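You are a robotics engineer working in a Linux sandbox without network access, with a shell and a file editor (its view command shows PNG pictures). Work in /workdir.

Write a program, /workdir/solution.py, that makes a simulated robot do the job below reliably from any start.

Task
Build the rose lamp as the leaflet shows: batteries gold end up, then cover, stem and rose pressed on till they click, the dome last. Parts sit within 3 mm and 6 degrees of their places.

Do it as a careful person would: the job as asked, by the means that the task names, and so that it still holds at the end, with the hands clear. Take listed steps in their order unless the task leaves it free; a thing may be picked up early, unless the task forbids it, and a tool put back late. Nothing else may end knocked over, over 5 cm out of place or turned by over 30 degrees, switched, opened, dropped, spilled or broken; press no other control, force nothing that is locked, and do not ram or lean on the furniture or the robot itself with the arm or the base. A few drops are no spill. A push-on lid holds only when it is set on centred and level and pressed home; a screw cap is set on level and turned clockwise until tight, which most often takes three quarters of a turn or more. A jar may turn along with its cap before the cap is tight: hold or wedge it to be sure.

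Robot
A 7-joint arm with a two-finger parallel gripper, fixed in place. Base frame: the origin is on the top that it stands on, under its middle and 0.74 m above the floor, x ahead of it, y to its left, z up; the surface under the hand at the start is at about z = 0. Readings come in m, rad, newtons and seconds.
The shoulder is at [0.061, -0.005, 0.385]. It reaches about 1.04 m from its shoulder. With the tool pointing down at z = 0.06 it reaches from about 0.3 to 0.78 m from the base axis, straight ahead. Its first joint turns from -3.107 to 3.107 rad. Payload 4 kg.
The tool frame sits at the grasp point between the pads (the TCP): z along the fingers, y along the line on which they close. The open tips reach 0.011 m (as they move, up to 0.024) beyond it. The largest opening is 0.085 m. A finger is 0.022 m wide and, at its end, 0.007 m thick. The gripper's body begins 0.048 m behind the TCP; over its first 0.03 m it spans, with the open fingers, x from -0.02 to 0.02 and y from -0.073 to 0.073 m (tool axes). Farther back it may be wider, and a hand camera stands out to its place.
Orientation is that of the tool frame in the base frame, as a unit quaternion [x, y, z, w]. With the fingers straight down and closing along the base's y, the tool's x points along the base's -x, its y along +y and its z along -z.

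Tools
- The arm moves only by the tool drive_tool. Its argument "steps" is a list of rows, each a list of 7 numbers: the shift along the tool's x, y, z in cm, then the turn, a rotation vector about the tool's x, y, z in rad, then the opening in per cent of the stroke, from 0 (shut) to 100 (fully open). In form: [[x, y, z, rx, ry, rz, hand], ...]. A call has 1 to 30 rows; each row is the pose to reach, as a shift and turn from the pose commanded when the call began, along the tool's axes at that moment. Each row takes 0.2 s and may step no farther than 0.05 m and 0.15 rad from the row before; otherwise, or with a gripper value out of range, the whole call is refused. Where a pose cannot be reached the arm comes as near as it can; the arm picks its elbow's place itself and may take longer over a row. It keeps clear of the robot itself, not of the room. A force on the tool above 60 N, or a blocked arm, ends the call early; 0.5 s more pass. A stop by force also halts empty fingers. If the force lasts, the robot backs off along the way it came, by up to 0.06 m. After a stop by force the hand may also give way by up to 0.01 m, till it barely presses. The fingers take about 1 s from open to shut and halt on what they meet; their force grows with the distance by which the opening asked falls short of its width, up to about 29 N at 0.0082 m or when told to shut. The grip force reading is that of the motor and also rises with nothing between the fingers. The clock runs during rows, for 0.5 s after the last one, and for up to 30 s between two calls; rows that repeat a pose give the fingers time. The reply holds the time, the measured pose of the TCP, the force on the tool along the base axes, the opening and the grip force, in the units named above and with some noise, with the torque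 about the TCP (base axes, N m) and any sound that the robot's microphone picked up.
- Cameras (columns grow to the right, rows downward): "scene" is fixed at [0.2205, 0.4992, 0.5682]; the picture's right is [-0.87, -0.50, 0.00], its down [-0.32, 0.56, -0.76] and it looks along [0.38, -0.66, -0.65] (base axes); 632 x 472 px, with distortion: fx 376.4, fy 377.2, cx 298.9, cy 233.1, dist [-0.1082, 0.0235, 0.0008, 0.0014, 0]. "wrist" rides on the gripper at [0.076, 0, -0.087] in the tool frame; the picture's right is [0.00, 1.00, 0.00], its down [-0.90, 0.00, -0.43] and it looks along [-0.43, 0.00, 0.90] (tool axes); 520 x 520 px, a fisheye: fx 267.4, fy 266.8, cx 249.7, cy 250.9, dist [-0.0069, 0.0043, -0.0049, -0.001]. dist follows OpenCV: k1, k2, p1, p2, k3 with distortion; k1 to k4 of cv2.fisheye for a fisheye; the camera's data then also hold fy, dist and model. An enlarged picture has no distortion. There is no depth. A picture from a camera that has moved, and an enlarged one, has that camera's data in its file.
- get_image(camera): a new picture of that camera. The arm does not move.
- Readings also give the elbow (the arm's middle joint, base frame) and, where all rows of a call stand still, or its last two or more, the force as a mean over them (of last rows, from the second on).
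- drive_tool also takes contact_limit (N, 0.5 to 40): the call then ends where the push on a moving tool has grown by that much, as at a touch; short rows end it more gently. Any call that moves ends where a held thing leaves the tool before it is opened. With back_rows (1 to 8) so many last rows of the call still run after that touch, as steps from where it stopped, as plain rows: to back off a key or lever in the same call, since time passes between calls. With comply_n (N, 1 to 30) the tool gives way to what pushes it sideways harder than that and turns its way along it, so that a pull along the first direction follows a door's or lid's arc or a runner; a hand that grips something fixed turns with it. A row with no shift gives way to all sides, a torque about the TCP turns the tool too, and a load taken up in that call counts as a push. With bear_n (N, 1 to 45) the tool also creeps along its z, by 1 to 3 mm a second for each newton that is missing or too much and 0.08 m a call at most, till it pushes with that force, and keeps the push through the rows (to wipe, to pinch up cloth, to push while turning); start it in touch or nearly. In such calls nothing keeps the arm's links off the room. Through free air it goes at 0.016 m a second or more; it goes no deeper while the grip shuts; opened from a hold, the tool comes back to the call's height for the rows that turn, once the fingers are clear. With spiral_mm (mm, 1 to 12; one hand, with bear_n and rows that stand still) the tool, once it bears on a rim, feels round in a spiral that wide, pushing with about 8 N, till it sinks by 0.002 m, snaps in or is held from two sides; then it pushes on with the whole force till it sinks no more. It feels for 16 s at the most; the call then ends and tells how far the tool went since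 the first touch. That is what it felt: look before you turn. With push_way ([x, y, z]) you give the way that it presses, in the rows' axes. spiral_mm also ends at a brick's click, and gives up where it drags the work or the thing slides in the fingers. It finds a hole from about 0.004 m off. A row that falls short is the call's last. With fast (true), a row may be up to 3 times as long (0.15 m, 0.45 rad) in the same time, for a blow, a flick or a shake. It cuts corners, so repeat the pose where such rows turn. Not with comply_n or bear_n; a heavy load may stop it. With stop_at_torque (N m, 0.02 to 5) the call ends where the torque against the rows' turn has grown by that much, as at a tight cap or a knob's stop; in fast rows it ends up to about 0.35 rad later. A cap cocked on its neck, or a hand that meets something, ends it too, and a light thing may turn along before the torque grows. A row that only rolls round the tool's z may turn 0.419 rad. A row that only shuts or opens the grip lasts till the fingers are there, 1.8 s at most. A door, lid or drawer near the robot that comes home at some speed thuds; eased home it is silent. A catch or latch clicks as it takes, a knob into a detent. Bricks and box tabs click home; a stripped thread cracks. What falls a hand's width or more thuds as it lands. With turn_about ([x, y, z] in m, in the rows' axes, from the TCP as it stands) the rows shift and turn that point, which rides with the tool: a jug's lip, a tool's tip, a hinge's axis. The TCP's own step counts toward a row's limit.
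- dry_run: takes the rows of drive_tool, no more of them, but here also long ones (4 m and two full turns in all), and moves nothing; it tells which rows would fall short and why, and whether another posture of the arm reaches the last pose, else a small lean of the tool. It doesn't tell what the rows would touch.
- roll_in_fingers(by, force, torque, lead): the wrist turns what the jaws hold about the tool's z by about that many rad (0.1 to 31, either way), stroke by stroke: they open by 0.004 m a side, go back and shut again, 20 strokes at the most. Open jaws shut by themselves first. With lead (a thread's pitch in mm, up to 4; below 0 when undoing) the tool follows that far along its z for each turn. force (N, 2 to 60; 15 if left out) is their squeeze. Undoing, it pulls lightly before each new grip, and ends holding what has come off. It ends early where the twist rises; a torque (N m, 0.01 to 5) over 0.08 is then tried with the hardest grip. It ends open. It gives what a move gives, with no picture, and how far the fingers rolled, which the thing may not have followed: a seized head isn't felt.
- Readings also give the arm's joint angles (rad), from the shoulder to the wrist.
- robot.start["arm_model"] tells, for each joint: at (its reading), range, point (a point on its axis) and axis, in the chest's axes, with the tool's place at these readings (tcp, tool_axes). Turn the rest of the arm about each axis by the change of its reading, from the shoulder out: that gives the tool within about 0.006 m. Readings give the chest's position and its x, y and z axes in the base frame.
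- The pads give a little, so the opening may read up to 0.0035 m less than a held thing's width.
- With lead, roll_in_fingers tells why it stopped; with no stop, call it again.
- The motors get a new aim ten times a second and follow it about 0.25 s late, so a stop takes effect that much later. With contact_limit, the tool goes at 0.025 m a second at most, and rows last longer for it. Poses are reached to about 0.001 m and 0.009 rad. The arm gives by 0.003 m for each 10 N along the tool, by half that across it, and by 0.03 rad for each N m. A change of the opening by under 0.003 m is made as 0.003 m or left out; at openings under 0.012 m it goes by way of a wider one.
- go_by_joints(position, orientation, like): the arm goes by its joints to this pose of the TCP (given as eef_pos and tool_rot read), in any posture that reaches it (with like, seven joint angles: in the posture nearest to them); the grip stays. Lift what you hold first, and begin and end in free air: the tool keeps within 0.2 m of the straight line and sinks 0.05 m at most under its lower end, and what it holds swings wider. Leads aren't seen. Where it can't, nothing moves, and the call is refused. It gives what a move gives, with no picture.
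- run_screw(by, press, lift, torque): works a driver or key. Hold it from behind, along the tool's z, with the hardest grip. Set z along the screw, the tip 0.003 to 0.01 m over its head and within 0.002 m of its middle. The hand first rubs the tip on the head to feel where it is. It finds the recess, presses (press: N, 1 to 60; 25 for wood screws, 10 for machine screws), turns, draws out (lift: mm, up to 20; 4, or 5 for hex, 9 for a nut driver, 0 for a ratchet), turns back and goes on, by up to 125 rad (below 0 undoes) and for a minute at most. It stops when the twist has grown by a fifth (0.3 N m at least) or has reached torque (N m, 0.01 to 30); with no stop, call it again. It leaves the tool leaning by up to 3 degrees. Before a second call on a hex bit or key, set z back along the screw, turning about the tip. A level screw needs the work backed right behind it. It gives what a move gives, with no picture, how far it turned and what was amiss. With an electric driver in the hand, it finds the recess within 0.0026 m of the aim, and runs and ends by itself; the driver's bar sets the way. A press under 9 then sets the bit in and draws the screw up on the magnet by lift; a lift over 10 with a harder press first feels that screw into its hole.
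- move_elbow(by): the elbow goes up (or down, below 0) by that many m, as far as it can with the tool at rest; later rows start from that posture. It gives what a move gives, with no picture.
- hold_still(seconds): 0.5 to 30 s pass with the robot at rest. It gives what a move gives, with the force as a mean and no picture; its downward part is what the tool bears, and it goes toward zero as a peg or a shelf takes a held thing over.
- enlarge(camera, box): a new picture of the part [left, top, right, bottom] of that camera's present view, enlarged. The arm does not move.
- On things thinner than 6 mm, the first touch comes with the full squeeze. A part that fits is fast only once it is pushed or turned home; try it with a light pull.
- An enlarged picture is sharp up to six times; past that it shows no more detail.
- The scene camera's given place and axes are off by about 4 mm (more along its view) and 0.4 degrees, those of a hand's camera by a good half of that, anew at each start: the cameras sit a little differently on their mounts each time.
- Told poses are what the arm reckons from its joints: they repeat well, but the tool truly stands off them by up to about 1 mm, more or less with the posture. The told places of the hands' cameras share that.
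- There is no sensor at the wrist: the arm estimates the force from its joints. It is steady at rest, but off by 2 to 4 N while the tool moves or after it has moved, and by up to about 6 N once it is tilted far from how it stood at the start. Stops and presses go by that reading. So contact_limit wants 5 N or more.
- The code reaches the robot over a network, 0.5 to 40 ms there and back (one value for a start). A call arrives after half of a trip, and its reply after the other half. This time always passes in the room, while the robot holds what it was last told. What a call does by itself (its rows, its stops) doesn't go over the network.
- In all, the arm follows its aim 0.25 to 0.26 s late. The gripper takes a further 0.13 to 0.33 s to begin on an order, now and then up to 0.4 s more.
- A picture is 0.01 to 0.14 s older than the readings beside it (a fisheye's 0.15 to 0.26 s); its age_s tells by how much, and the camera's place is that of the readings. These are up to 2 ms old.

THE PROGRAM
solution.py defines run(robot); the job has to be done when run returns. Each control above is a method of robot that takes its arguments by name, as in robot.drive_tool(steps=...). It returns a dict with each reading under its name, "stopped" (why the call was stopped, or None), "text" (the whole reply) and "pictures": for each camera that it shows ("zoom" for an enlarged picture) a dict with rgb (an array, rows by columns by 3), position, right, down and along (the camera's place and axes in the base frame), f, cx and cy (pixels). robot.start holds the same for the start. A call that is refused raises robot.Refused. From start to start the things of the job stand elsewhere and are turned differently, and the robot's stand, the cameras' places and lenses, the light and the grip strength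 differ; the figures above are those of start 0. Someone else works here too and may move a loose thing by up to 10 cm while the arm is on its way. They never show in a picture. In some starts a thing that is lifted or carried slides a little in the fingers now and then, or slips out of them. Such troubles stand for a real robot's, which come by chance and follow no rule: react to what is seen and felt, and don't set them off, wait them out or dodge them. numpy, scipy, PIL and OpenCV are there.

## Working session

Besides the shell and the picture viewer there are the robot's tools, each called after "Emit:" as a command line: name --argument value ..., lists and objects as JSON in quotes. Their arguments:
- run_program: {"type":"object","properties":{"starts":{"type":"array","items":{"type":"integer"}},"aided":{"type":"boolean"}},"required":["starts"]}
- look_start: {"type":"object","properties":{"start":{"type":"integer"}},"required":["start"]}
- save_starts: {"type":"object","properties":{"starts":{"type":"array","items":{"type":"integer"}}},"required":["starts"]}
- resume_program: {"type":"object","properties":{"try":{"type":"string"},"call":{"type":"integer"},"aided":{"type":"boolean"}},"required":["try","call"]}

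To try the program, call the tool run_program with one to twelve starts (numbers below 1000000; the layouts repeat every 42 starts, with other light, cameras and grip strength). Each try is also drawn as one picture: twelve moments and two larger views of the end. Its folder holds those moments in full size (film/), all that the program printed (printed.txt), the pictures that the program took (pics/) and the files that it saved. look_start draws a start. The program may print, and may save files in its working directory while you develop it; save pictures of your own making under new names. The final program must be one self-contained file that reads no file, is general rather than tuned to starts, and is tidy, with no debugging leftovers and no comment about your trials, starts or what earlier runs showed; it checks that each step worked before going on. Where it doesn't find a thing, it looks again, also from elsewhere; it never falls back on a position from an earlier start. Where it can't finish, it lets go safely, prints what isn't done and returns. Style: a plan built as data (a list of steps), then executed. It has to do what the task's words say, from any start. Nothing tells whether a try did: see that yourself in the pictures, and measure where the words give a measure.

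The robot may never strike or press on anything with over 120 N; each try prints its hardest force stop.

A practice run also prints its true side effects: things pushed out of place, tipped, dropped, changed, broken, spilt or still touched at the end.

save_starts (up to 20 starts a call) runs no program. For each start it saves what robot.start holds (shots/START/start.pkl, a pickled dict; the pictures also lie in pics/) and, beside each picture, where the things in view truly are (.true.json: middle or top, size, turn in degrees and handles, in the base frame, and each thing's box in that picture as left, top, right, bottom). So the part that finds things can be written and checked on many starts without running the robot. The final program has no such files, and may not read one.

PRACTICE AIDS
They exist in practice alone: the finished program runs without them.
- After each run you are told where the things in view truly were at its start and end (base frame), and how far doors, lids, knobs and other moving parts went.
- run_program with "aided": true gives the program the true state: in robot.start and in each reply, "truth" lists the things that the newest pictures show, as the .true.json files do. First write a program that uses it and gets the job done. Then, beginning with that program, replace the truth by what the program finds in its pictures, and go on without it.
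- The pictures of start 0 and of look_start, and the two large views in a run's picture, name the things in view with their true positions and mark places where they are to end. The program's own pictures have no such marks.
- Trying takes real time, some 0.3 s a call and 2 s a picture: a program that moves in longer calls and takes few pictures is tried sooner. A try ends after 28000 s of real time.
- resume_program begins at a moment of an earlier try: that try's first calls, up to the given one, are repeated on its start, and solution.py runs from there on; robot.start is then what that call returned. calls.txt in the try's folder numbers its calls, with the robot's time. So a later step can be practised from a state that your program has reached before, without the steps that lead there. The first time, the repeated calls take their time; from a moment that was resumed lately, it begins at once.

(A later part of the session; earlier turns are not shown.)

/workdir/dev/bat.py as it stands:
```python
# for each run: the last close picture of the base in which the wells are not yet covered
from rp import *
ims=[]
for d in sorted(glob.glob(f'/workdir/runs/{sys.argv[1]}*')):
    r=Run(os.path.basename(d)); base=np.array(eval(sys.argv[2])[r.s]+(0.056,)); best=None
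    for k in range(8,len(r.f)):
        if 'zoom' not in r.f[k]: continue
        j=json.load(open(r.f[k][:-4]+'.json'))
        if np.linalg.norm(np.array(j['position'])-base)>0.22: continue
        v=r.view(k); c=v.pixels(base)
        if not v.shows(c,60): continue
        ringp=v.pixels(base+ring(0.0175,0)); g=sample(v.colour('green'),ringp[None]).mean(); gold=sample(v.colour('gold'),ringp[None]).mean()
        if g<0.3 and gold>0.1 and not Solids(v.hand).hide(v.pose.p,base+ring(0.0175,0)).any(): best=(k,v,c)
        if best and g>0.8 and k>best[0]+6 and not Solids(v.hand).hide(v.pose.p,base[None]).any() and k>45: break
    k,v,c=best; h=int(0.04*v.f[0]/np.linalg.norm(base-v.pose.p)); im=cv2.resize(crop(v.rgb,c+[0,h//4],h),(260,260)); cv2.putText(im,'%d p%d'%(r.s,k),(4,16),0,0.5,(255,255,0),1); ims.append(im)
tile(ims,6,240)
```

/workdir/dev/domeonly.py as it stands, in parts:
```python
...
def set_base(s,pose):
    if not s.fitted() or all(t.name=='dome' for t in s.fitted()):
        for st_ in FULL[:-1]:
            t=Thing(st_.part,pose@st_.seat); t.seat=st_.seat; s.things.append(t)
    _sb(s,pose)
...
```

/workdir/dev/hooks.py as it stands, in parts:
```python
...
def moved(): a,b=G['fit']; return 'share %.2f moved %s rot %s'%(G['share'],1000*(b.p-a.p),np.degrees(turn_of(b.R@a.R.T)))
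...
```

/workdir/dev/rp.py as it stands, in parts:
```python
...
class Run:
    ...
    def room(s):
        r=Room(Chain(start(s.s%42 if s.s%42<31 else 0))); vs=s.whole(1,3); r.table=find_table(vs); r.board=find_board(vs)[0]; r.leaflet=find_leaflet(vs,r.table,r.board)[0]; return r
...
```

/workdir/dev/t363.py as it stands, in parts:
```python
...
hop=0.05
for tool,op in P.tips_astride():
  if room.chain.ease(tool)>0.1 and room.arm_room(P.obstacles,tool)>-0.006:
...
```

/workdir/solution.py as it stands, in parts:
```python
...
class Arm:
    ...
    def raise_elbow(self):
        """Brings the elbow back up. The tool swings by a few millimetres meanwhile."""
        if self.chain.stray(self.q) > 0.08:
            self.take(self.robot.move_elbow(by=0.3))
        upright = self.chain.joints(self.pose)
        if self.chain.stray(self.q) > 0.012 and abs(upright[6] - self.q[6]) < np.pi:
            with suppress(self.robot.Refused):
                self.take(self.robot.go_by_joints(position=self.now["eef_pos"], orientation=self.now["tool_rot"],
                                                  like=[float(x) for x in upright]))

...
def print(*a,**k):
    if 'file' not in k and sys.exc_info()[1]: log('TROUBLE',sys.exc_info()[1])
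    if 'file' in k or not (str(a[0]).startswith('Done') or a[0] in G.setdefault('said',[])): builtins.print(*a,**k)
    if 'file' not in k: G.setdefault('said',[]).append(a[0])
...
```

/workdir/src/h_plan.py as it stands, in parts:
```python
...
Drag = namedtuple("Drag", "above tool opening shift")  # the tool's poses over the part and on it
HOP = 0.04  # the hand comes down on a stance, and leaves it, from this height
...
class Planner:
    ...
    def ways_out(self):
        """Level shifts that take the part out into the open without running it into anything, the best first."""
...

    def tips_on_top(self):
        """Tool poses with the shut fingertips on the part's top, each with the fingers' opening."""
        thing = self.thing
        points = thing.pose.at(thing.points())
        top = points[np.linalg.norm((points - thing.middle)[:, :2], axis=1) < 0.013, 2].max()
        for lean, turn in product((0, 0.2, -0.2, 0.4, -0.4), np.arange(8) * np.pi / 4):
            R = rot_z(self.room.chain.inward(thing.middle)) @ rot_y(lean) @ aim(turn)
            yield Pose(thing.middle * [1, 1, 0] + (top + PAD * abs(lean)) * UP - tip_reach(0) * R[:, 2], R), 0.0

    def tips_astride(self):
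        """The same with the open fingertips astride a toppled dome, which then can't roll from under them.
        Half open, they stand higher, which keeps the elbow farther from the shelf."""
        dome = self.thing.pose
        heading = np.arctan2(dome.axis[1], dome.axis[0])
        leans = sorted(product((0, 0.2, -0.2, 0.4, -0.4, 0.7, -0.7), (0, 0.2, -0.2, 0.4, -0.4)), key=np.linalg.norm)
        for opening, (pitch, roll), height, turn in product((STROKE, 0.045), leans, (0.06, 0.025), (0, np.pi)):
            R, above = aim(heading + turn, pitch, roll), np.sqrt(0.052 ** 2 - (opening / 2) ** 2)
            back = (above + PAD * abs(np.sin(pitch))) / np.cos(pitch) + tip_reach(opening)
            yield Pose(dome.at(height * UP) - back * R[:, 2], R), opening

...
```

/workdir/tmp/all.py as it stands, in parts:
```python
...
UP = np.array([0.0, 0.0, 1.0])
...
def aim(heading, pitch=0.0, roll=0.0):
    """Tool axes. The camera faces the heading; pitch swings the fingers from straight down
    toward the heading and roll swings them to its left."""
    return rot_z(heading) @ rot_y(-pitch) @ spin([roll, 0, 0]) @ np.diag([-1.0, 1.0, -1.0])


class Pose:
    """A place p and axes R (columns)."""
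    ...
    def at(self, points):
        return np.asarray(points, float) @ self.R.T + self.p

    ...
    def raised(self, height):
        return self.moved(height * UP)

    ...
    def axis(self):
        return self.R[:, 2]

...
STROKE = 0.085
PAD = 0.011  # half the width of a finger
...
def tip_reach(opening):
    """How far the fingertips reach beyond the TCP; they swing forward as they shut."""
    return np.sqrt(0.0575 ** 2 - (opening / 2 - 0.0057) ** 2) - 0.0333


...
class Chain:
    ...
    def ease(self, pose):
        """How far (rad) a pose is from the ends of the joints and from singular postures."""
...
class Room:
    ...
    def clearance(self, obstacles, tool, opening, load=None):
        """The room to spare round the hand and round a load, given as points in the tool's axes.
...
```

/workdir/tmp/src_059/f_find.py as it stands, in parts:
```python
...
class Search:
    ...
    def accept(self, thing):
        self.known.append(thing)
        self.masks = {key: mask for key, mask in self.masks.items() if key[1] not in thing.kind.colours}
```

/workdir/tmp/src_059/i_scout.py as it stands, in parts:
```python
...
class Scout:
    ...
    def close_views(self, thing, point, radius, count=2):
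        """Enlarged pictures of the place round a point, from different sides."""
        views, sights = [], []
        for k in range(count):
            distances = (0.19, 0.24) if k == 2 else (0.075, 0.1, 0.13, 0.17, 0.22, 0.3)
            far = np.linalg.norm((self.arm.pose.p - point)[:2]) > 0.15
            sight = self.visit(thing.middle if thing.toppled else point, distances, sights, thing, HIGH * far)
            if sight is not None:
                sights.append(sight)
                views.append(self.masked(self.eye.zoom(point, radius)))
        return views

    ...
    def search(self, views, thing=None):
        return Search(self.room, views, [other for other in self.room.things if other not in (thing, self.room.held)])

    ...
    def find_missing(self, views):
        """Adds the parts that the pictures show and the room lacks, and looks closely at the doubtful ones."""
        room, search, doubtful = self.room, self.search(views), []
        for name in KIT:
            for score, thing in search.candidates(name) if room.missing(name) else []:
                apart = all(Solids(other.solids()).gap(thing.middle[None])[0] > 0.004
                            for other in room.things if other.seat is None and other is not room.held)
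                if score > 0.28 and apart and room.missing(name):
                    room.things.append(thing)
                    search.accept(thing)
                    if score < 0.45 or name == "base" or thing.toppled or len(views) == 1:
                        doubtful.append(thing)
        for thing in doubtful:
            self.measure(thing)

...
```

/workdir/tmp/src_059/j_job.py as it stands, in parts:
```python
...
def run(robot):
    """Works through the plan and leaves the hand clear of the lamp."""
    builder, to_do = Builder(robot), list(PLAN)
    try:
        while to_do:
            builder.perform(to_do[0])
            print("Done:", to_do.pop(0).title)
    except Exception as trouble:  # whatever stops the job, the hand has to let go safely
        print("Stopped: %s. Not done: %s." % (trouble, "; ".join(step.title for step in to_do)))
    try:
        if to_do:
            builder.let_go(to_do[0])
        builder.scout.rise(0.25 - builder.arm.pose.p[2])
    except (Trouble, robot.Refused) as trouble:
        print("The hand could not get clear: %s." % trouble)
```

```bash
cd /workdir && python3 - <<'E'
p='src/h_plan.py'; s=open(p).read()
s=s.replace('''    def tips_on_top(self):
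        """Tool poses with the shut fingertips on the part's top, each with the fingers' opening."""''','''    def tips_on_top(self):
        """Tool poses with the shut fingertips on the part's top."""''')
s=s.replace('''tip_reach(0) * R[:, 2], R), 0.0
''','''tip_reach(0) * R[:, 2], R)
''')
old=s[s.index('    def tips_astride(self):'):]
new='''    def tips_astride(self, opening):
        """Tool poses with the open fingertips astride a toppled dome, which then can't roll from under them."""
        dome = self.thing.pose
        heading, above = np.arctan2(dome.axis[1], dome.axis[0]), np.sqrt(0.052 ** 2 - (opening / 2) ** 2)
        leans = sorted(product((0, 0.2, -0.2, 0.4, -0.4), repeat=2), key=np.linalg.norm)
        for (pitch, roll), height, turn in product(leans, (0.06, 0.025), (0, np.pi)):
            R = aim(heading + turn, pitch, roll)
            back = (above + PAD * abs(np.sin(pitch))) / np.cos(pitch) + tip_reach(opening)
            yield Pose(dome.at(height * UP) - back * R[:, 2], R)

    def drag(self):
        """How the fingertips, resting on the part, can draw it out, or None.
        Wide fingers lead a dome best; narrower ones stand higher, which keeps the elbow farther from the shelf."""
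        def is_free(pose):
            return self.room.chain.ease(pose) > 0.1 and self.room.clearance(self.obstacles, pose, opening) > 0

        shifts = self.ways_out()
        for opening in (STROKE, 0.065, 0.045) if self.thing.toppled else (0.0,):
            tools = self.tips_astride(opening) if opening else self.tips_on_top()
            hop = HOP + tip_reach(0) - tip_reach(opening)
            for shift, tool in product(shifts, filter(is_free, tools)):
                if all(is_free(tool.moved(share * shift + up * UP)) for share in (0, 0.5, 1) for up in (0, hop)):
                    return Drag(tool.raised(hop), tool, opening, shift)
        return None
'''
open(p,'w').write(s.replace(old,new))

p='src/i_scout.py'; s=open(p).read()
old='''        """Enlarged pictures of the place round a point, from different sides."""
        views, sights = [], []
        for k in range(count):
            distances = (0.19, 0.24) if k == 2 else (0.075, 0.1, 0.13, 0.17, 0.22, 0.3)
'''
new='''        """Enlarged pictures of the place round a point, from different sides.
        Over a half-built lamp that may have been moved, the hand stays high."""
        views, sights = [], []
        wary = thing is self.room.base and self.room.covered and not thing.views
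        for k in range(count):
            distances = (0.19, 0.24, 0.3) if wary or k == 2 else (0.075, 0.1, 0.13, 0.17, 0.22, 0.3)
'''
assert old in s; s=s.replace(old,new)
s=s.replace("(0.19, 0.24, 0.3) if wary","(0.19, 0.24) if wary")
old='''                    room.things.append(thing)
                    search.accept(thing)
'''
new='''                    room.things.append(thing)
                    search.accept(thing)
                    if name == "base":
                        room.set_base(thing.pose)
'''
assert old in s; s=s.replace(old,new)
open(p,'w').write(s)
p='src/j_job.py'; s=open(p).read()
open(p,'w').write(s)
E
grep -n "def accept" -A8 src/f_find.py; grep -n "covered" src/*.py; cd dev; sed -i 's/^for tool,op in P.tips_astride():/for tool,op in []:/' t363.py; time python3 t363.py | tail -1; cd ..; ./build.sh dev/hooks.py dev/domeonly.py dev/rosewatch.py
```

```text
185:    def accept(self, thing):
186-        self.known.append(thing)
187-        self.masks = {key: mask for key, mask in self.masks.items() if key[1] not in thing.kind.colours}
src/f_find.py:137:                if not self.room.may_rest(spot, floor) or (toppled and not self.room.covered):
src/g_room.py:27:    def covered(self):
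src/i_scout.py:74:        wary = thing is self.room.base and self.room.covered and not thing.views
src/i_scout.py:172:        shown = [thing for thing in fitted if thing.name == "leaf" or (thing.name == "battery" and not room.covered)]
src/i_scout.py:174:        if not room.covered:
(array([ 0.2232, -0.2361,  0.1056]), array([ 0.2515,  0.2973, -0.9211]), 0.065, array([0.  , 0.05, 0.  ]))
real	0m6.870s
user	0m6.871s
sys	0m0.232s
```

Emit:
resume_program --try "060_start363" --call 610 --aided true

```text
start 363: the program ran to its end; ended at 1488 s after 284 calls; force stops 0; side effects: none; picture: runs/063_start363/film.png
truly, at the start (base frame, m): lamp base middle [0.317, 0.156, 0.02], turned -112.0 degrees; battery middle [0.55, 0.443, 0.025], turned 8.0 degrees; battery middle [0.454, 0.404, 0.025], turned -123.0 degrees; battery middle [0.624, 0.453, 0.025], turned 164.0 degrees; leaf pick middle [0.64, 0.286, 0.042], turned -135.0 degrees; leaf pick middle [0.598, 0.244, 0.042], turned -135.0 degrees; lamp dome middle [0.365, -0.032, 0.072], turned -57.0 degrees; battery cover middle [0.615, 0.163, 0.037], turned -135.0 degrees; light stem middle [0.387, 0.388, 0.006], turned 39.0 degrees; lamp rose middle [0.55, 0.218, 0.038], turned -137.0 degrees; lamp parts board middle [0.576, 0.265, 0.009], turned -135.0 degrees
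truly, at the end (base frame, m): lamp base middle [0.317, 0.156, 0.02], turned -112.0 degrees; leaf pick middle [0.303, 0.12, 0.058], turned 68.0 degrees; leaf pick middle [0.332, 0.192, 0.058], turned -112.0 degrees; lamp dome middle [0.316, 0.156, 0.099], turned 86.0 degrees; battery cover middle [0.317, 0.156, 0.053], turned 167.0 degrees; lamp rose middle [0.318, 0.155, 0.113], turned -130.0 degrees; lamp parts board middle [0.576, 0.265, 0.009], turned -135.0 degrees; rose lamp leaflet middle [0.716, 0.035, 0.133], turned -134.0 degrees
```

```bash
cd /workdir; cut -c1-200 runs/063_start363/log.txt | grep -v "drive_tool\|WATCH p\|WATCH h\|  board" | tail -50
```

```text
[0 p0 0/2s] STEP set the dome over it all
[0 p0 0/2s] WATCH start [367.9 -28.  297.2] [('dome', [401.0, -14.0, 52.0], 90, 49.0), ('stem', [317.0, 156.0, 82.0], 0, 177.0), ('rose', [318.0, 155.0, 113.0], 3, -130.0)]
[11 p3 996/12s] fixtures [576.2 270.5  -0. ] 45.055751190550716 [ -68.5 -165.6    0. ]
[11 p3 996/13s] WATCH fixtures [436.5 329.5 289.7] [('dome', [230.0, -214.0, 52.0], 90, 49.0), ('stem', [317.0, 156.0, 82.0], 0, 177.0), ('rose', [318.0, 155.0, 113.0], 3, -130.0)]
[44 p11 1044/42s]   measure base True floor 0.0 share 0.88 err[ 0.3 -0.3  0. ] tilt 0/0 yaw 68/-112.0 [3.  1.4 2.3 4.9 0.1 4.1]
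[56 p13 1065/52s]   measure dome True floor 0.0 share 0.37 err[ 0.1 -0.1 -0. ] tilt 90/90 yaw 139/49.0 
[56 p13 1065/52s]   found 7 ['base[317 156  20]', 'battery[301 162  31]', 'battery[320 138  31]', 'battery[331 167  31]', 'cover[317 156  53]', 'stem[317 156  82]', 'leaf[303 120  58]', 'leaf[332 191 
[64 p15 1078/60s]   measure dome True floor 0.0 share 0.37 err[-0.2 -0.4 -0. ] tilt 90/90 yaw 139/49.0 
[64 p15 1078/64s]   drag dome [ 228.  -233.9   89.6] [ 25.6  29.4 -92.1] [ 0. 50.  0.] axis [-75.4  65.7   0. ]
[80 p15 1122/76s]   dragged [-0.2  0.1 56.1]
[80 p15 1122/76s] WATCH drag [ 227.8 -183.8  145.7] [('dome', [228.0, -167.0, 52.0], 90, 49.0), ('stem', [317.0, 156.0, 82.0], 0, 177.0), ('rose', [318.0, 155.0, 113.0], 3, -130.0)]
[99 p20 1151/95s]   measure dome True floor 0.0 share 0.34 err[-2.3  1.1 -0. ] tilt 90/90 yaw 139/49.0 
[99 p20 1151/99s]   drag dome [ 249.3 -156.5  105.6] [-25.7 -29.3 -92.1] [150.   0.   0.] axis [-75.2  65.9  -0. ]
[108 p20 1185/108s]   dragged [ 0.6  0.2 35.3]
[108 p20 1185/109s] WATCH drag [ 399.9 -156.3  140.9] [('dome', [348.0, -195.0, 52.0], 90, 49.0), ('rose', [318.0, 155.0, 113.0], 3, -130.0)]
[137 p27 1230/135s]   measure dome True floor 0.0 share 0.38 err[ 0.3 -0.3 -2.1] tilt 87/90 yaw 139/49.0 
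[145 p29 1243/144s]   measure dome True floor 0.0 share 0.46 err[ 0.5 -0.7 -2.1] tilt 87/90 yaw 139/49.0 
[145 p29 1243/151s]   drag dome [ 356.5 -191.1   91.3] [  1.5 -27.8 -96.1] [35.4 35.4  0. ] axis [-75.  66.   5.]
[153 p29 1277/159s]   dragged [-1.1 -0.1 58.5]
[153 p29 1277/160s] WATCH drag [ 390.8 -155.9  149.8] [('dome', [380.0, -163.0, 52.0], 90, 48.0), ('rose', [318.0, 155.0, 113.0], 3, -130.0)]
[173 p34 1307/178s]   measure dome True floor 0.0 share 0.36 err[ 0.2 -0.9 -2.1] tilt 87/90 yaw 137/48.0 
[173 p34 1307/179s]   pick dome w20 c1.1 lean 17 roll 15 ease 0.14 op 36 to [280. 410.   0.]
[188 p35 1330/188s]   picked: last look share 0.33 moved [-0.  0.  0.] rot [-0. -0.  0.] op 19.5 g 28.4
[193 p35 1341/195s]   put down c2.0 lean 80 roll 0 ease 0.64 op 36 [370. 500.   0.] [0. 0. 1.]
[196 p36 1344/211s]    hold share 0.30 best 0.49 moved [0.3 0.4 2.4] rot [-0.  -0.7  0.2] err[-0.1 -0.9 -0.9] tilt 1/2 yaw 105/38.0
[196 p36 1344/211s]    DRIFT dome [-0.4 -0.3  2.2] -2
[219 p41 1396/238s]   measure dome True floor 0.0 share 0.55 err[-0.2 -0.6 -0.5] tilt 0/0 yaw 0/38.0 
[219 p41 1396/240s]   pick dome w20 c0.0 lean 10 roll 0 ease 0.93 op 36 to [317.3 155.7  27. ]
[228 p42 1416/245s]   picked: last look share 0.56 moved [ 0.1  0.  -0. ] rot [-0.  0.  0.] op 20.0 g 28.5
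[228 p42 1416/246s]   insert c0.1 lean 10 roll -0 ease 0.40 op 36
[231 p43 1421/257s]    hold share 0.49 best 0.49 moved [-1.6 -0.4  1.9] rot [ 0.4 -0.3 -0.1] err[-0.3 -1.  -1.2] tilt 1/1 yaw 47/85.0
[233 p44 1429/261s]    base share 0.61 moved [-0.1  0.1  0. ] rot [ 0.  -0.  -0.1] err[ 0.2 -0.1  0. ] tilt 0/0 yaw 68/-112.0
[236 p45 1432/270s]    hold share 0.46 best 0.49 moved [ 0.   0.7 -0.6] rot [-0.2 -0.1  0.1] err[-1.  -0.7 -1.5] tilt 0/0 yaw 47/85.0
[238 p46 1440/274s]    base share 0.64 moved [-0.  -0.1  0. ] rot [ 0. -0. -0.] err[ 0.2 -0.2  0. ] tilt 0/0 yaw 68/-112.0
[246 p47 1456/288s]    hold share 0.35 best 0.48 moved [ 1.5 -0.4 -0.5] rot [ 0.1  0.4 -0. ] err[ 0.2 -0.5 -1.1] tilt 0/0 yaw 47/86.0
[248 p48 1463/291s]    base share 0.58 moved [ 0.  -0.2  0. ] rot [0.  0.  0.3] err[ 0.2 -0.5  0. ] tilt 0/0 yaw 68/-112.0
[254 p48 1472/298s]   inserted False left [-0.4  0.1 -0.7] F [-0.9, 0.4, 3.3]
[254 p48 1472/299s] WATCH insert [318.6 157.4 178.5] [('dome', [316.0, 156.0, 99.0], 0, 86.0), ('stem', [317.0, 156.0, 82.0], 0, 177.0), ('rose', [318.0, 155.0, 113.0], 3, -130.0)]
[264 p51 1485/309s]   seated 0.7 -0.9 0.1 shares 0.60 0.66 err[ 0.9 -0.6 -1.4] tilt 0/0 yaw 0/86.0
[265 p51 1488/310s] end stray 0.081 shelf 0.083
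```

```bash
cd /workdir && python3 - <<'E'
p='src/j_job.py'; s=open(p).read()
old='''    except (Trouble, robot.Refused) as trouble:
        print("The hand could not get clear'''
assert old in s
open(p,'w').write(s.replace(old,'''    except Exception as trouble:
        print("The hand could not get clear'''))
E
./build.sh && wc -l solution.py && awk 'length>120' solution.py; cat src/*.py > tmp/plain.py; python3 tmp/unused.py; diff tmp/final_059.py solution.py; cp solution.py tmp/final_063.py; rm -rf tmp/src_063; cp -r src tmp/src_063; head -30 solution.py
```

```text
2171 solution.py
unused def run
no doc __init__ 13
1433c1433
<     def tips_astride(self):
---
>     def tips_astride(self, opening):
1436c1436
<         heading, above = np.arctan2(dome.axis[1], dome.axis[0]), np.sqrt(0.052 ** 2 - (STROKE / 2) ** 2)
---
>         heading, above = np.arctan2(dome.axis[1], dome.axis[0]), np.sqrt(0.052 ** 2 - (opening / 2) ** 2)
1440c1440,1441
<             yield Pose(dome.at(height * UP) - (above + PAD * abs(pitch) + tip_reach(STROKE)) * R[:, 2], R)
---
>             back = (above + PAD * abs(np.sin(pitch))) / np.cos(pitch) + tip_reach(opening)
>             yield Pose(dome.at(height * UP) - back * R[:, 2], R)
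1443,1450c1444,1455
<         """How the fingertips, resting on the part, can draw it out, or None."""
<         room = self.room
<         tools, opening = (self.tips_astride(), STROKE) if self.thing.toppled else (self.tips_on_top(), 0.0)
<         hop = HOP + tip_reach(0) - tip_reach(opening)
<         for shift, tool in product(self.ways_out(), tools):
<             way = [tool.moved(share * shift + height * UP) for share in (0, 0.5, 1) for height in (0, hop)]
<             if all(room.chain.ease(pose) > 0.1 and room.clearance(self.obstacles, pose, opening) > 0 for pose in way):
<                 return Drag(tool.raised(hop), tool, opening, shift)
---
>         """How the fingertips, resting on the part, can draw it out, or None.
>         Wide fingers lead a dome best; narrower ones stand higher, which keeps the elbow farther from the shelf."""
>         def is_free(pose):
>             return self.room.chain.ease(pose) > 0.1 and self.room.clearance(self.obstacles, pose, opening) > 0
> 
>         shifts = self.ways_out()
>         for opening in (STROKE, 0.065, 0.045) if self.thing.toppled else (0.0,):
>             tools = self.tips_astride(opening) if opening else self.tips_on_top()
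>             hop = HOP + tip_reach(0) - tip_reach(opening)
>             for shift, tool in product(shifts, filter(is_free, tools)):
>                 if all(is_free(tool.moved(share * shift + up * UP)) for share in (0, 0.5, 1) for up in (0, hop)):
>                     return Drag(tool.raised(hop), tool, opening, shift)
1522c1527,1528
<         """Enlarged pictures of the place round a point, from different sides."""
---
>         """Enlarged pictures of the place round a point, from different sides.
>         Over a half-built lamp that may have been moved, the hand stays high."""
1523a1530
>         wary = thing is self.room.base and self.room.covered and not thing.views
1525c1532
<             distances = (0.19, 0.24) if k == 2 else (0.075, 0.1, 0.13, 0.17, 0.22, 0.3)
---
>             distances = (0.19, 0.24) if wary or k == 2 else (0.075, 0.1, 0.13, 0.17, 0.22, 0.3)
1707a1715,1716
>                     if name == "base":
>                         room.set_base(thing.pose)
2161c2170
<     except (Trouble, robot.Refused) as trouble:
---
>     except Exception as trouble:
"""Builds the rose lamp: finds the parts with the wrist camera and fits them as the leaflet shows."""
from collections import namedtuple
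from contextlib import suppress
from functools import lru_cache
from itertools import product, takewhile

import cv2
import numpy as np
from scipy.spatial.transform import Rotation

rad = np.radians
UP = np.array([0.0, 0.0, 1.0])


class Trouble(Exception):
    """A step did not work out; it may be tried again."""


class Blocked(Trouble):
    """The arm can't get to where it is sent."""


# ---------------------------------------------------------------- geometry

def unit(v):
    v = np.asarray(v, float)
    return v / np.maximum(np.linalg.norm(v, axis=-1, keepdims=True), 1e-12)


def wrap(angle):
```

Emit:
run_program --starts '[366,367,368,369,370,371,372,373,374,375,376,377]'

```text
start 366: the program ran to its end; ended at 1126 s after 681 calls; force stops 0; side effects: none; picture: runs/064_start366/film.png
truly, at the start (base frame, m): lamp base middle [0.267, 0.191, 0.02], turned 26.0 degrees; battery middle [0.555, 0.476, 0.025], turned -101.0 degrees; battery middle [0.423, 0.429, 0.025], turned 73.0 degrees; battery middle [0.428, 0.343, 0.029], turned -135.0 degrees; leaf pick middle [0.605, 0.322, 0.042], turned -135.0 degrees; leaf pick middle [0.562, 0.279, 0.042], turned -135.0 degrees; lamp dome middle [0.369, 0.015, 0.072], turned -162.0 degrees; battery cover middle [0.58, 0.198, 0.037], turned -135.0 degrees; light stem middle [0.702, 0.357, 0.006], turned 112.0 degrees; lamp rose middle [0.619, 0.412, 0.02], turned 21.0 degrees; lamp parts board middle [0.541, 0.301, 0.009], turned -135.0 degrees; rose lamp leaflet middle [0.661, 0.039, 0.133], turned -135.0 degrees
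truly, at the end (base frame, m): lamp base middle [0.267, 0.191, 0.02], turned 26.0 degrees; leaf pick middle [0.302, 0.208, 0.058], turned -155.0 degrees; leaf pick middle [0.233, 0.174, 0.058], turned 26.0 degrees; lamp dome middle [0.267, 0.191, 0.099], turned -129.0 degrees; battery cover middle [0.267, 0.191, 0.053], turned 176.0 degrees; lamp rose middle [0.267, 0.191, 0.113], turned 166.0 degrees; lamp parts board middle [0.541, 0.3, 0.009], turned -135.0 degrees; rose lamp leaflet middle [0.661, 0.039, 0.133], turned -135.0 degrees
Done: put battery 1 in, gold end up
Done: put battery 2 in, gold end up
Done: put battery 3 in, gold end up
Done: press the cover on
Done: press the stem on
Done: push leaf 1 into its slot
Done: push leaf 2 into its slot
Done: press the rose on
Done: set the dome over it all

start 367: the program ran to its end; ended at 1268 s after 762 calls; force stops 0; side effects: none; picture: runs/064_start367/film.png
truly, at the start (base frame, m): lamp base middle [0.279, 0.145, 0.02], turned -42.0 degrees; battery middle [0.431, 0.339, 0.025], turned -66.0 degrees; battery middle [0.425, 0.38, 0.025], turned 126.0 degrees; battery middle [0.605, 0.355, 0.025], turned -81.0 degrees; leaf pick middle [0.605, 0.251, 0.042], turned -135.0 degrees; leaf pick middle [0.562, 0.209, 0.042], turned -135.0 degrees; lamp dome middle [0.292, -0.107, 0.072], turned 139.0 degrees; battery cover middle [0.58, 0.127, 0.037], turned -135.0 degrees; light stem middle [0.481, 0.226, 0.029], turned -135.0 degrees; lamp rose middle [0.728, 0.29, 0.02], turned 141.0 degrees; rose lamp leaflet middle [0.664, -0.016, 0.133], turned -134.0 degrees; lamp parts board middle [0.541, 0.23, 0.009], turned -135.0 degrees
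truly, at the end (base frame, m): lamp base middle [0.279, 0.145, 0.02], turned -42.0 degrees; leaf pick middle [0.308, 0.119, 0.058], turned -42.0 degrees; leaf pick middle [0.251, 0.171, 0.058], turned -41.0 degrees; lamp dome middle [0.279, 0.144, 0.099], turned -173.0 degrees; battery cover middle [0.279, 0.145, 0.053], turned -156.0 degrees; light stem middle [0.279, 0.145, 0.082], turned -127.0 degrees; lamp rose middle [0.279, 0.145, 0.113], turned 52.0 degrees; lamp parts board middle [0.541, 0.23, 0.009], turned -135.0 degrees; rose lamp leaflet middle [0.664, -0.016, 0.133], turned -134.0 degrees
Done: put battery 1 in, gold end up
Done: put battery 2 in, gold end up
Done: put battery 3 in, gold end up
Done: press the cover on
Done: press the stem on
Done: push leaf 1 into its slot
Done: push leaf 2 into its slot
Done: press the rose on
Done: set the dome over it all

start 368: the program ran to its end; ended at 1158 s after 678 calls; force stops 0; side effects: none; picture: runs/064_start368/film.png
truly, at the start (base frame, m): lamp base middle [0.339, 0.114, 0.02], turned 135.0 degrees; battery middle [0.58, 0.451, 0.025], turned 47.0 degrees; battery middle [0.61, 0.416, 0.025], turned 116.0 degrees; battery middle [0.463, 0.307, 0.029], turned -135.0 degrees; leaf pick middle [0.64, 0.286, 0.042], turned -135.0 degrees; leaf pick middle [0.598, 0.244, 0.042], turned -135.0 degrees; lamp dome middle [0.391, -0.048, 0.072], turned -133.0 degrees; battery cover middle [0.615, 0.163, 0.037], turned -135.0 degrees; light stem middle [0.702, 0.34, 0.006], turned 49.0 degrees; lamp rose middle [0.709, 0.252, 0.038], turned -69.0 degrees; lamp parts board middle [0.576, 0.265, 0.009], turned -135.0 degrees; rose lamp leaflet middle [0.693, 0.016, 0.133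], turned -136.0 degrees
truly, at the end (base frame, m): lamp base middle [0.339, 0.114, 0.02], turned 135.0 degrees; leaf pick middle [0.312, 0.141, 0.058], turned 135.0 degrees; leaf pick middle [0.366, 0.087, 0.058], turned -45.0 degrees; lamp dome middle [0.338, 0.114, 0.099], turned -147.0 degrees; battery cover middle [0.339, 0.114, 0.053], turned 171.0 degrees; light stem middle [0.339, 0.114, 0.082], turned -121.0 degrees; lamp rose middle [0.339, 0.114, 0.113], turned 152.0 degrees; lamp parts board middle [0.576, 0.265, 0.009], turned -135.0 degrees; rose lamp leaflet middle [0.693, 0.016, 0.133], turned -136.0 degrees
Done: put battery 1 in, gold end up
Done: put battery 2 in, gold end up
Done: put battery 3 in, gold end up
Done: press the cover on
Done: press the stem on
Done: push leaf 1 into its slot
Done: push leaf 2 into its slot
Done: press the rose on
Done: set the dome over it all

start 369: the program ran to its end; ended at 1175 s after 680 calls; force stops 0; side effects: none; picture: runs/064_start369/film.png
truly, at the start (base frame, m): lamp base middle [0.371, 0.086, 0.02], turned -58.0 degrees; battery middle [0.505, 0.416, 0.025], turned 89.0 degrees; battery middle [0.479, 0.304, 0.025], turned -125.0 degrees; battery middle [0.499, 0.202, 0.029], turned -135.0 degrees; leaf pick middle [0.675, 0.18, 0.042], turned -135.0 degrees; leaf pick middle [0.633, 0.138, 0.042], turned -135.0 degrees; lamp dome middle [0.347, -0.146, 0.072], turned 156.0 degrees; battery cover middle [0.651, 0.057, 0.037], turned -135.0 degrees; light stem middle [0.778, 0.199, 0.006], turned -44.0 degrees; lamp rose middle [0.715, 0.279, 0.02], turned 95.0 degrees; lamp parts board middle [0.612, 0.159, 0.009], turned -135.0 degrees
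truly, at the end (base frame, m): lamp base middle [0.371, 0.086, 0.02], turned -58.0 degrees; leaf pick middle [0.392, 0.053, 0.058], turned 123.0 degrees; leaf pick middle [0.351, 0.119, 0.058], turned -57.0 degrees; lamp dome middle [0.371, 0.087, 0.099], turned -156.0 degrees; battery cover middle [0.371, 0.086, 0.053], turned -178.0 degrees; light stem middle [0.372, 0.086, 0.082], turned 67.0 degrees; lamp rose middle [0.372, 0.086, 0.113], turned -158.0 degrees; lamp parts board middle [0.612, 0.159, 0.009], turned -135.0 degrees; rose lamp leaflet middle [0.728, -0.089, 0.133], turned -135.0 degrees
Done: put battery 1 in, gold end up
Done: put battery 2 in, gold end up
Done: put battery 3 in, gold end up
Done: press the cover on
Done: press the stem on
Done: push leaf 1 into its slot
Done: push leaf 2 into its slot
Done: press the rose on
Done: set the dome over it all

start 370: the program ran to its end; ended at 1246 s after 756 calls; force stops 0; side effects: none; picture: runs/064_start370/film.png
truly, at the start (base frame, m): lamp base middle [0.458, 0.141, 0.02], turned -138.0 degrees; battery middle [0.543, 0.401, 0.025], turned 86.0 degrees; battery middle [0.552, 0.483, 0.025], turned -150.0 degrees; battery middle [0.507, 0.341, 0.025], turned -33.0 degrees; leaf pick middle [0.711, 0.286, 0.042], turned -135.0 degrees; leaf pick middle [0.668, 0.244, 0.042], turned -135.0 degrees; lamp dome middle [0.397, -0.025, 0.072], turned -56.0 degrees; battery cover middle [0.686, 0.162, 0.037], turned -135.0 degrees; light stem middle [0.577, 0.348, 0.024], turned 47.0 degrees; lamp rose middle [0.769, 0.365, 0.02], turned -91.0 degrees
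truly, at the end (base frame, m): lamp base middle [0.458, 0.141, 0.02], turned -138.0 degrees; leaf pick middle [0.429, 0.115, 0.058], turned 42.0 degrees; leaf pick middle [0.486, 0.167, 0.058], turned 42.0 degrees; lamp dome middle [0.459, 0.141, 0.099], turned -39.0 degrees; battery cover middle [0.458, 0.141, 0.053], turned 127.0 degrees; lamp rose middle [0.458, 0.141, 0.113], turned 56.0 degrees; lamp parts board middle [0.647, 0.265, 0.009], turned -135.0 degrees; rose lamp leaflet middle [0.765, 0.011, 0.133], turned -134.0 degrees
Done: put battery 1 in, gold end up
put battery 2 in, gold end up: the battery has slid in the fingers
put battery 2 in, gold end up: the battery has slid in the fingers
Done: put battery 2 in, gold end up
put battery 3 in, gold end up: the battery has slid in the fingers
Done: put battery 3 in, gold end up
Done: press the cover on
press the stem on: the part slipped out of the fingers
Done: press the stem on
Done: push leaf 1 into its slot
Done: push leaf 2 into its slot
Done: press the rose on
Done: set the dome over it all

start 371: the program ran to its end; ended at 1377 s after 802 calls; force stops 0; side effects: none; picture: runs/064_start371/film.png
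truly, at the start (base frame, m): lamp base middle [0.315, -0.187, 0.02], turned -14.0 degrees; battery middle [0.653, -0.104, 0.025], turned -92.0 degrees; battery middle [0.551, 0.064, 0.025], turned -137.0 degrees; battery middle [0.495, -0.11, 0.029], turned -180.0 degrees; leaf pick middle [0.605, -0.25, 0.042], turned 180.0 degrees; leaf pick middle [0.545, -0.25, 0.042], turned -180.0 degrees; lamp dome middle [0.141, -0.248, 0.072], turned 117.0 degrees; battery cover middle [0.5, -0.32, 0.037], turned -180.0 degrees; light stem middle [0.653, -0.211, 0.006], turned 12.0 degrees; lamp rose middle [0.688, -0.292, 0.02], turned -80.0 degrees; lamp parts board middle [0.545, -0.22, 0.009], turned -180.0 degrees
truly, at the end (base frame, m): lamp base middle [0.315, -0.187, 0.02], turned -14.0 degrees; leaf pick middle [0.352, -0.196, 0.058], turned 166.0 degrees; leaf pick middle [0.277, -0.178, 0.058], turned 166.0 degrees; lamp dome middle [0.316, -0.187, 0.099], turned 147.0 degrees; battery cover middle [0.315, -0.187, 0.053], turned -155.0 degrees; light stem middle [0.315, -0.187, 0.082], turned 16.0 degrees; lamp rose middle [0.315, -0.187, 0.113], turned 136.0 degrees; lamp parts board middle [0.544, -0.22, 0.009], turned 180.0 degrees; rose lamp leaflet middle [0.445, -0.485, 0.133], turned 180.0 degrees
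Done: put battery 1 in, gold end up
Done: put battery 2 in, gold end up
Done: put battery 3 in, gold end up
Done: press the cover on
press the stem on: the fingers met something beside the stem
press the stem on: the fingers met something beside the stem
press the stem on: the fingers met something beside the stem
Done: press the stem on
Done: push leaf 1 into its slot
Done: push leaf 2 into its slot
Done: press the rose on
Done: set the dome over it all

start 372: the program ran to its end; ended at 1216 s after 765 calls; force stops 0; side effects: none; picture: runs/064_start372/film.png
truly, at the start (base frame, m): lamp base middle [0.445, 0.025, 0.02], turned -73.0 degrees; battery middle [0.491, 0.317, 0.025], turned -60.0 degrees; battery middle [0.503, 0.431, 0.025], turned 58.0 degrees; battery middle [0.678, 0.316, 0.025], turned -162.0 degrees; leaf pick middle [0.675, 0.18, 0.042], turned -135.0 degrees; leaf pick middle [0.633, 0.138, 0.042], turned -135.0 degrees; lamp dome middle [0.407, -0.202, 0.072], turned 15.0 degrees; battery cover middle [0.651, 0.056, 0.037], turned -135.0 degrees; light stem middle [0.503, 0.203, 0.024], turned -147.0 degrees; lamp rose middle [0.733, 0.228, 0.02], turned -14.0 degrees; rose lamp leaflet middle [0.738, -0.095, 0.133], turned -135.0 degrees; lamp parts board middle [0.612, 0.159, 0.009], turned -135.0 degrees
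truly, at the end (base frame, m): lamp base middle [0.445, 0.025, 0.02], turned -73.0 degrees; leaf pick middle [0.457, -0.012, 0.058], turned 106.0 degrees; leaf pick middle [0.435, 0.062, 0.058], turned -73.0 degrees; lamp dome middle [0.445, 0.024, 0.099], turned 50.0 degrees; battery cover middle [0.445, 0.025, 0.053], turned 164.0 degrees; lamp rose middle [0.446, 0.025, 0.113], turned 113.0 degrees; lamp parts board middle [0.611, 0.157, 0.009], turned -135.0 degrees; rose lamp leaflet middle [0.738, -0.095, 0.133], turned -135.0 degrees
Done: put battery 1 in, gold end up
Done: put battery 2 in, gold end up
Done: put battery 3 in, gold end up
Done: press the cover on
press the stem on: the stem goes in without a click, so it may be upside down
Done: press the stem on
Done: push leaf 1 into its slot
Done: push leaf 2 into its slot
Done: press the rose on
Done: set the dome over it all

start 373: the program ran to its end; ended at 998 s after 607 calls; force stops 0; side effects: none; picture: runs/064_start373/film.png
truly, at the start (base frame, m): lamp base middle [0.39, 0.217, 0.02], turned -115.0 degrees; battery middle [0.572, 0.538, 0.025], turned -121.0 degrees; battery middle [0.536, 0.51, 0.025], turned -60.0 degrees; battery middle [0.727, 0.419, 0.025], turned -27.0 degrees; leaf pick middle [0.64, 0.357, 0.042], turned -135.0 degrees; leaf pick middle [0.598, 0.315, 0.042], turned -135.0 degrees; lamp dome middle [0.354, 0.023, 0.072], turned 135.0 degrees; battery cover middle [0.615, 0.233, 0.037], turned -135.0 degrees; light stem middle [0.516, 0.332, 0.029], turned -135.0 degrees; lamp rose middle [0.636, 0.485, 0.02], turned 13.0 degrees; rose lamp leaflet middle [0.693, 0.078, 0.133], turned -135.0 degrees
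truly, at the end (base frame, m): lamp base middle [0.39, 0.216, 0.02], turned -115.0 degrees; leaf pick middle [0.374, 0.181, 0.058], turned 65.0 degrees; leaf pick middle [0.406, 0.251, 0.058], turned 65.0 degrees; lamp dome middle [0.389, 0.216, 0.099], turned 165.0 degrees; battery cover middle [0.39, 0.216, 0.053], turned 170.0 degrees; lamp rose middle [0.39, 0.217, 0.113], turned -158.0 degrees; lamp parts board middle [0.576, 0.336, 0.009], turned -135.0 degrees; rose lamp leaflet middle [0.693, 0.078, 0.133], turned -135.0 degrees
put battery 1 in, gold end up: the arm was stopped in row 2: the arm was blocked (forearm on something outside); the commanded pose is now the measured one
Done: put battery 1 in, gold end up
Done: put battery 2 in, gold end up
Done: put battery 3 in, gold end up
Done: press the cover on
Done: press the stem on
Done: push leaf 1 into its slot
Done: push leaf 2 into its slot
Done: press the rose on
Done: set the dome over it all

start 374: the program ran to its end; ended at 1176 s after 702 calls; force stops 0; side effects: none; picture: runs/064_start374/film.png
truly, at the start (base frame, m): lamp base middle [0.49, 0.112, 0.02], turned -154.0 degrees; battery middle [0.57, 0.403, 0.025], turned 84.0 degrees; battery middle [0.527, 0.391, 0.025], turned 60.0 degrees; battery middle [0.569, 0.272, 0.029], turned -135.0 degrees; leaf pick middle [0.746, 0.251, 0.042], turned -135.0 degrees; leaf pick middle [0.704, 0.208, 0.042], turned -135.0 degrees; lamp dome middle [0.483, -0.106, 0.072], turned 134.0 degrees; battery cover middle [0.721, 0.127, 0.037], turned -135.0 degrees; light stem middle [0.783, 0.322, 0.006], turned -37.0 degrees; lamp rose middle [0.839, 0.271, 0.02], turned -143.0 degrees; rose lamp leaflet middle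 [0.799, -0.028, 0.133], turned -135.0 degrees
truly, at the end (base frame, m): lamp base middle [0.491, 0.113, 0.02], turned -154.0 degrees; leaf pick middle [0.456, 0.096, 0.058], turned 26.0 degrees; leaf pick middle [0.525, 0.13, 0.058], turned 26.0 degrees; lamp dome middle [0.491, 0.114, 0.099], turned 173.0 degrees; battery cover middle [0.491, 0.113, 0.053], turned -6.0 degrees; light stem middle [0.491, 0.113, 0.082], turned -68.0 degrees; lamp rose middle [0.491, 0.113, 0.113], turned 118.0 degrees; lamp parts board middle [0.683, 0.23, 0.009], turned -135.0 degrees; rose lamp leaflet middle [0.799, -0.028, 0.133], turned -135.0 degrees
Done: put battery 1 in, gold end up
Done: put battery 2 in, gold end up
Done: put battery 3 in, gold end up
Done: press the cover on
Done: press the stem on
Done: push leaf 1 into its slot
Done: push leaf 2 into its slot
Done: press the rose on
Done: set the dome over it all

start 375: the program ran to its end; ended at 1093 s after 648 calls; force stops 0; side effects: none; picture: runs/064_start375/film.png
truly, at the start (base frame, m): lamp base middle [0.424, 0.053, 0.02], turned -137.0 degrees; battery middle [0.523, 0.3, 0.025], turned -118.0 degrees; battery middle [0.67, 0.29, 0.025], turned -159.0 degrees; battery middle [0.499, 0.201, 0.029], turned -135.0 degrees; leaf pick middle [0.675, 0.18, 0.042], turned -135.0 degrees; leaf pick middle [0.633, 0.138, 0.042], turned -135.0 degrees; lamp dome middle [0.348, -0.123, 0.072], turned -178.0 degrees; battery cover middle [0.651, 0.056, 0.037], turned -135.0 degrees; light stem middle [0.75, 0.253, 0.006], turned -136.0 degrees; lamp rose middle [0.768, 0.17, 0.02], turned 136.0 degrees; rose lamp leaflet middle [0.753, -0.07, 0.133], turned -136.0 degrees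; lamp parts board middle [0.612, 0.159, 0.009], turned -135.0 degrees
truly, at the end (base frame, m): lamp base middle [0.423, 0.052, 0.02], turned -139.0 degrees; leaf pick middle [0.395, 0.026, 0.058], turned 43.0 degrees; leaf pick middle [0.452, 0.077, 0.058], turned -139.0 degrees; lamp dome middle [0.424, 0.052, 0.099], turned -168.0 degrees; battery cover middle [0.423, 0.052, 0.053], turned 176.0 degrees; light stem middle [0.424, 0.052, 0.082], turned 134.0 degrees; lamp rose middle [0.424, 0.051, 0.113], turned -76.0 degrees; lamp parts board middle [0.611, 0.158, 0.009], turned -135.0 degrees; rose lamp leaflet middle [0.753, -0.07, 0.133], turned -136.0 degrees
Done: put battery 1 in, gold end up
put battery 2 in, gold end up: the battery has slid in the fingers
put battery 2 in, gold end up: the battery has slid in the fingers
Done: put battery 2 in, gold end up
Done: put battery 3 in, gold end up
Done: press the cover on
Done: press the stem on
Done: push leaf 1 into its slot
Done: push leaf 2 into its slot
Done: press the rose on
Done: set the dome over it all

start 376: the program ran to its end; ended at 1251 s after 731 calls; force stops 0; side effects: none; picture: runs/064_start376/film.png
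truly, at the start (base frame, m): lamp base middle [0.361, 0.128, 0.02], turned -39.0 degrees; battery middle [0.523, 0.423, 0.025], turned 151.0 degrees; battery middle [0.556, 0.392, 0.025], turned -40.0 degrees; battery middle [0.659, 0.332, 0.025], turned -166.0 degrees; leaf pick middle [0.605, 0.251, 0.042], turned -135.0 degrees; leaf pick middle [0.562, 0.208, 0.042], turned -135.0 degrees; lamp dome middle [0.341, -0.066, 0.072], turned 36.0 degrees; battery cover middle [0.58, 0.127, 0.037], turned -135.0 degrees; light stem middle [0.602, 0.33, 0.006], turned -75.0 degrees; lamp rose middle [0.694, 0.216, 0.038], turned -177.0 degrees; rose lamp leaflet middle [0.657, -0.028, 0.133], turned -135.0 degrees; lamp parts board middle [0.541, 0.23, 0.009], turned -135.0 degrees
truly, at the end (base frame, m): lamp base middle [0.362, 0.128, 0.02], turned -39.0 degrees; leaf pick middle [0.391, 0.104, 0.058], turned -39.0 degrees; leaf pick middle [0.332, 0.153, 0.058], turned -39.0 degrees; lamp dome middle [0.361, 0.129, 0.099], turned 82.0 degrees; battery cover middle [0.362, 0.128, 0.053], turned -103.0 degrees; lamp rose middle [0.362, 0.128, 0.113], turned -55.0 degrees; lamp parts board middle [0.541, 0.23, 0.009], turned -135.0 degrees; rose lamp leaflet middle [0.657, -0.028, 0.133], turned -135.0 degrees
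Done: put battery 1 in, gold end up
Done: put battery 2 in, gold end up
Done: put battery 3 in, gold end up
Done: press the cover on
Done: press the stem on
Done: push leaf 1 into its slot
Done: push leaf 2 into its slot
Done: press the rose on
Done: set the dome over it all

start 377: the program ran to its end; ended at 1251 s after 758 calls; force stops 0; side effects: none; picture: runs/064_start377/film.png
truly, at the start (base frame, m): lamp base middle [0.468, 0.076, 0.02], turned 175.0 degrees; battery middle [0.498, 0.423, 0.025], turned -13.0 degrees; battery middle [0.541, 0.403, 0.025], turned -119.0 degrees; battery middle [0.484, 0.32, 0.025], turned -60.0 degrees; leaf pick middle [0.675, 0.251, 0.042], turned -135.0 degrees; leaf pick middle [0.633, 0.209, 0.042], turned -135.0 degrees; lamp dome middle [0.376, -0.062, 0.072], turned 131.0 degrees; battery cover middle [0.651, 0.127, 0.037], turned -135.0 degrees; light stem middle [0.809, 0.253, 0.006], turned 1.0 degrees; lamp rose middle [0.691, 0.349, 0.02], turned 16.0 degrees; lamp parts board middle [0.612, 0.23, 0.009], turned -135.0 degrees
truly, at the end (base frame, m): lamp base middle [0.468, 0.077, 0.02], turned 175.0 degrees; leaf pick middle [0.507, 0.073, 0.058], turned 174.0 degrees; leaf pick middle [0.43, 0.08, 0.058], turned -5.0 degrees; lamp dome middle [0.469, 0.077, 0.099], turned 142.0 degrees; battery cover middle [0.468, 0.077, 0.053], turned 162.0 degrees; light stem middle [0.468, 0.077, 0.082], turned 69.0 degrees; lamp rose middle [0.468, 0.077, 0.113], turned 139.0 degrees; lamp parts board middle [0.612, 0.23, 0.009], turned -135.0 degrees; rose lamp leaflet middle [0.728, -0.028, 0.133], turned -135.0 degrees
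Done: put battery 1 in, gold end up
Done: put battery 2 in, gold end up
Done: put battery 3 in, gold end up
Done: press the cover on
Done: press the stem on
Done: push leaf 1 into its slot
Done: push leaf 2 into its slot
Done: press the rose on
set the dome over it all: the part slipped out of the fingers
set the dome over it all: the part slipped out of the fingers
Done: set the dome over it all
```

```bash
cd /workdir/dev && python3 bat.py 064 "{366:(.267,.191),367:(.279,.145),368:(.339,.114),369:(.371,.086),370:(.458,.141),371:(.315,-.187),372:(.445,.025),373:(.39,.216),374:(.491,.113),375:(.423,.052),376:(.362,.128),377:(.468,.077)}" && cp ../tmp/a.png ../tmp/bat064.png; head -110 ../runs/064_start373/calls.txt | tr '\n' ';' | sed 's/ s / /g; s/drive_tool/d/g; s/go_by_joints/j/g'; ls ../runs/064_start373/film; cmp ../solution.py ../tmp/final_063.py && echo same
```

```text
1 2.0 d;2 4.2 move_elbow;3 6.3 j;4 7.3 d;5 8.0 d;6 9.6 hold_still;7 14.0 d;8 15.5 j;9 17.7 d;10 19.0 j;11 21.2 d;12 22.6 j;13 23.9 d;14 24.6 d;15 24.6 get_image;16 27.1 d;17 27.8 d;18 27.8 get_image;19 29.6 d;20 31.0 j;21 32.1 d;22 32.9 d;23 32.9 get_image;24 36.5 d;25 37.2 d;26 37.2 get_image;27 39.9 d;28 40.6 d;29 40.6 get_image;30 43.1 d;31 43.9 d;32 43.9 get_image;33 47.1 d;34 47.9 d;35 47.9 get_image;36 68.1 d;37 68.8 d;38 68.9 enlarge;39 72.7 d;40 74.5 j;41 77.1 d;42 77.8 d;43 77.8 enlarge;44 83.0 d;45 84.8 j;46 87.8 d;47 88.5 d;48 88.5 enlarge;49 94.4 d;50 95.1 d;51 95.2 enlarge;52 111.0 d;53 111.7 d;54 111.7 enlarge;55 115.4 d;56 117.9 j;57 119.6 d;58 120.4 d;59 120.4 enlarge;60 124.0 d;61 124.7 d;62 124.7 enlarge;63 129.8 d;64 130.6 d;65 130.6 enlarge;66 136.2 d;67 137.5 d;68 138.2 d;69 138.2 enlarge;70 139.5 d;71 143.4 d;72 144.9 d;73 147.0 d;74 151.8 d;75 152.5 d;76 152.5 enlarge;77 154.2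 d;78 154.3 enlarge;79 157.0 d;80 157.8 d;81 157.8 enlarge;82 159.5 d;83 159.5 enlarge;84 160.6 d;85 161.5 d;86 162.5 d;87 163.4 d;88 169.9 d;89 172.4 d;90 175.0 d;91 176.9 d;92 178.4 d;93 180.6 d;94 181.3 d;95 181.4 enlarge;96 185.2 d;97 186.8 j;98 188.2 d;99 188.9 d;100 188.9 enlarge;101 189.7 d;102 189.7 enlarge;103 193.7 d;104 194.4 d;105 194.4 get_image;106 196.5 d;107 197.2 d;108 197.3 get_image;109 201.9 d;110 202.6 d;00_0s.png
01_36s.png
02_83s.png
03_136s.png
04_170s.png
05_246s.png
06_308s.png
07_429s.png
08_533s.png
09_737s.png
10_863s.png
11_998s.png
same
```

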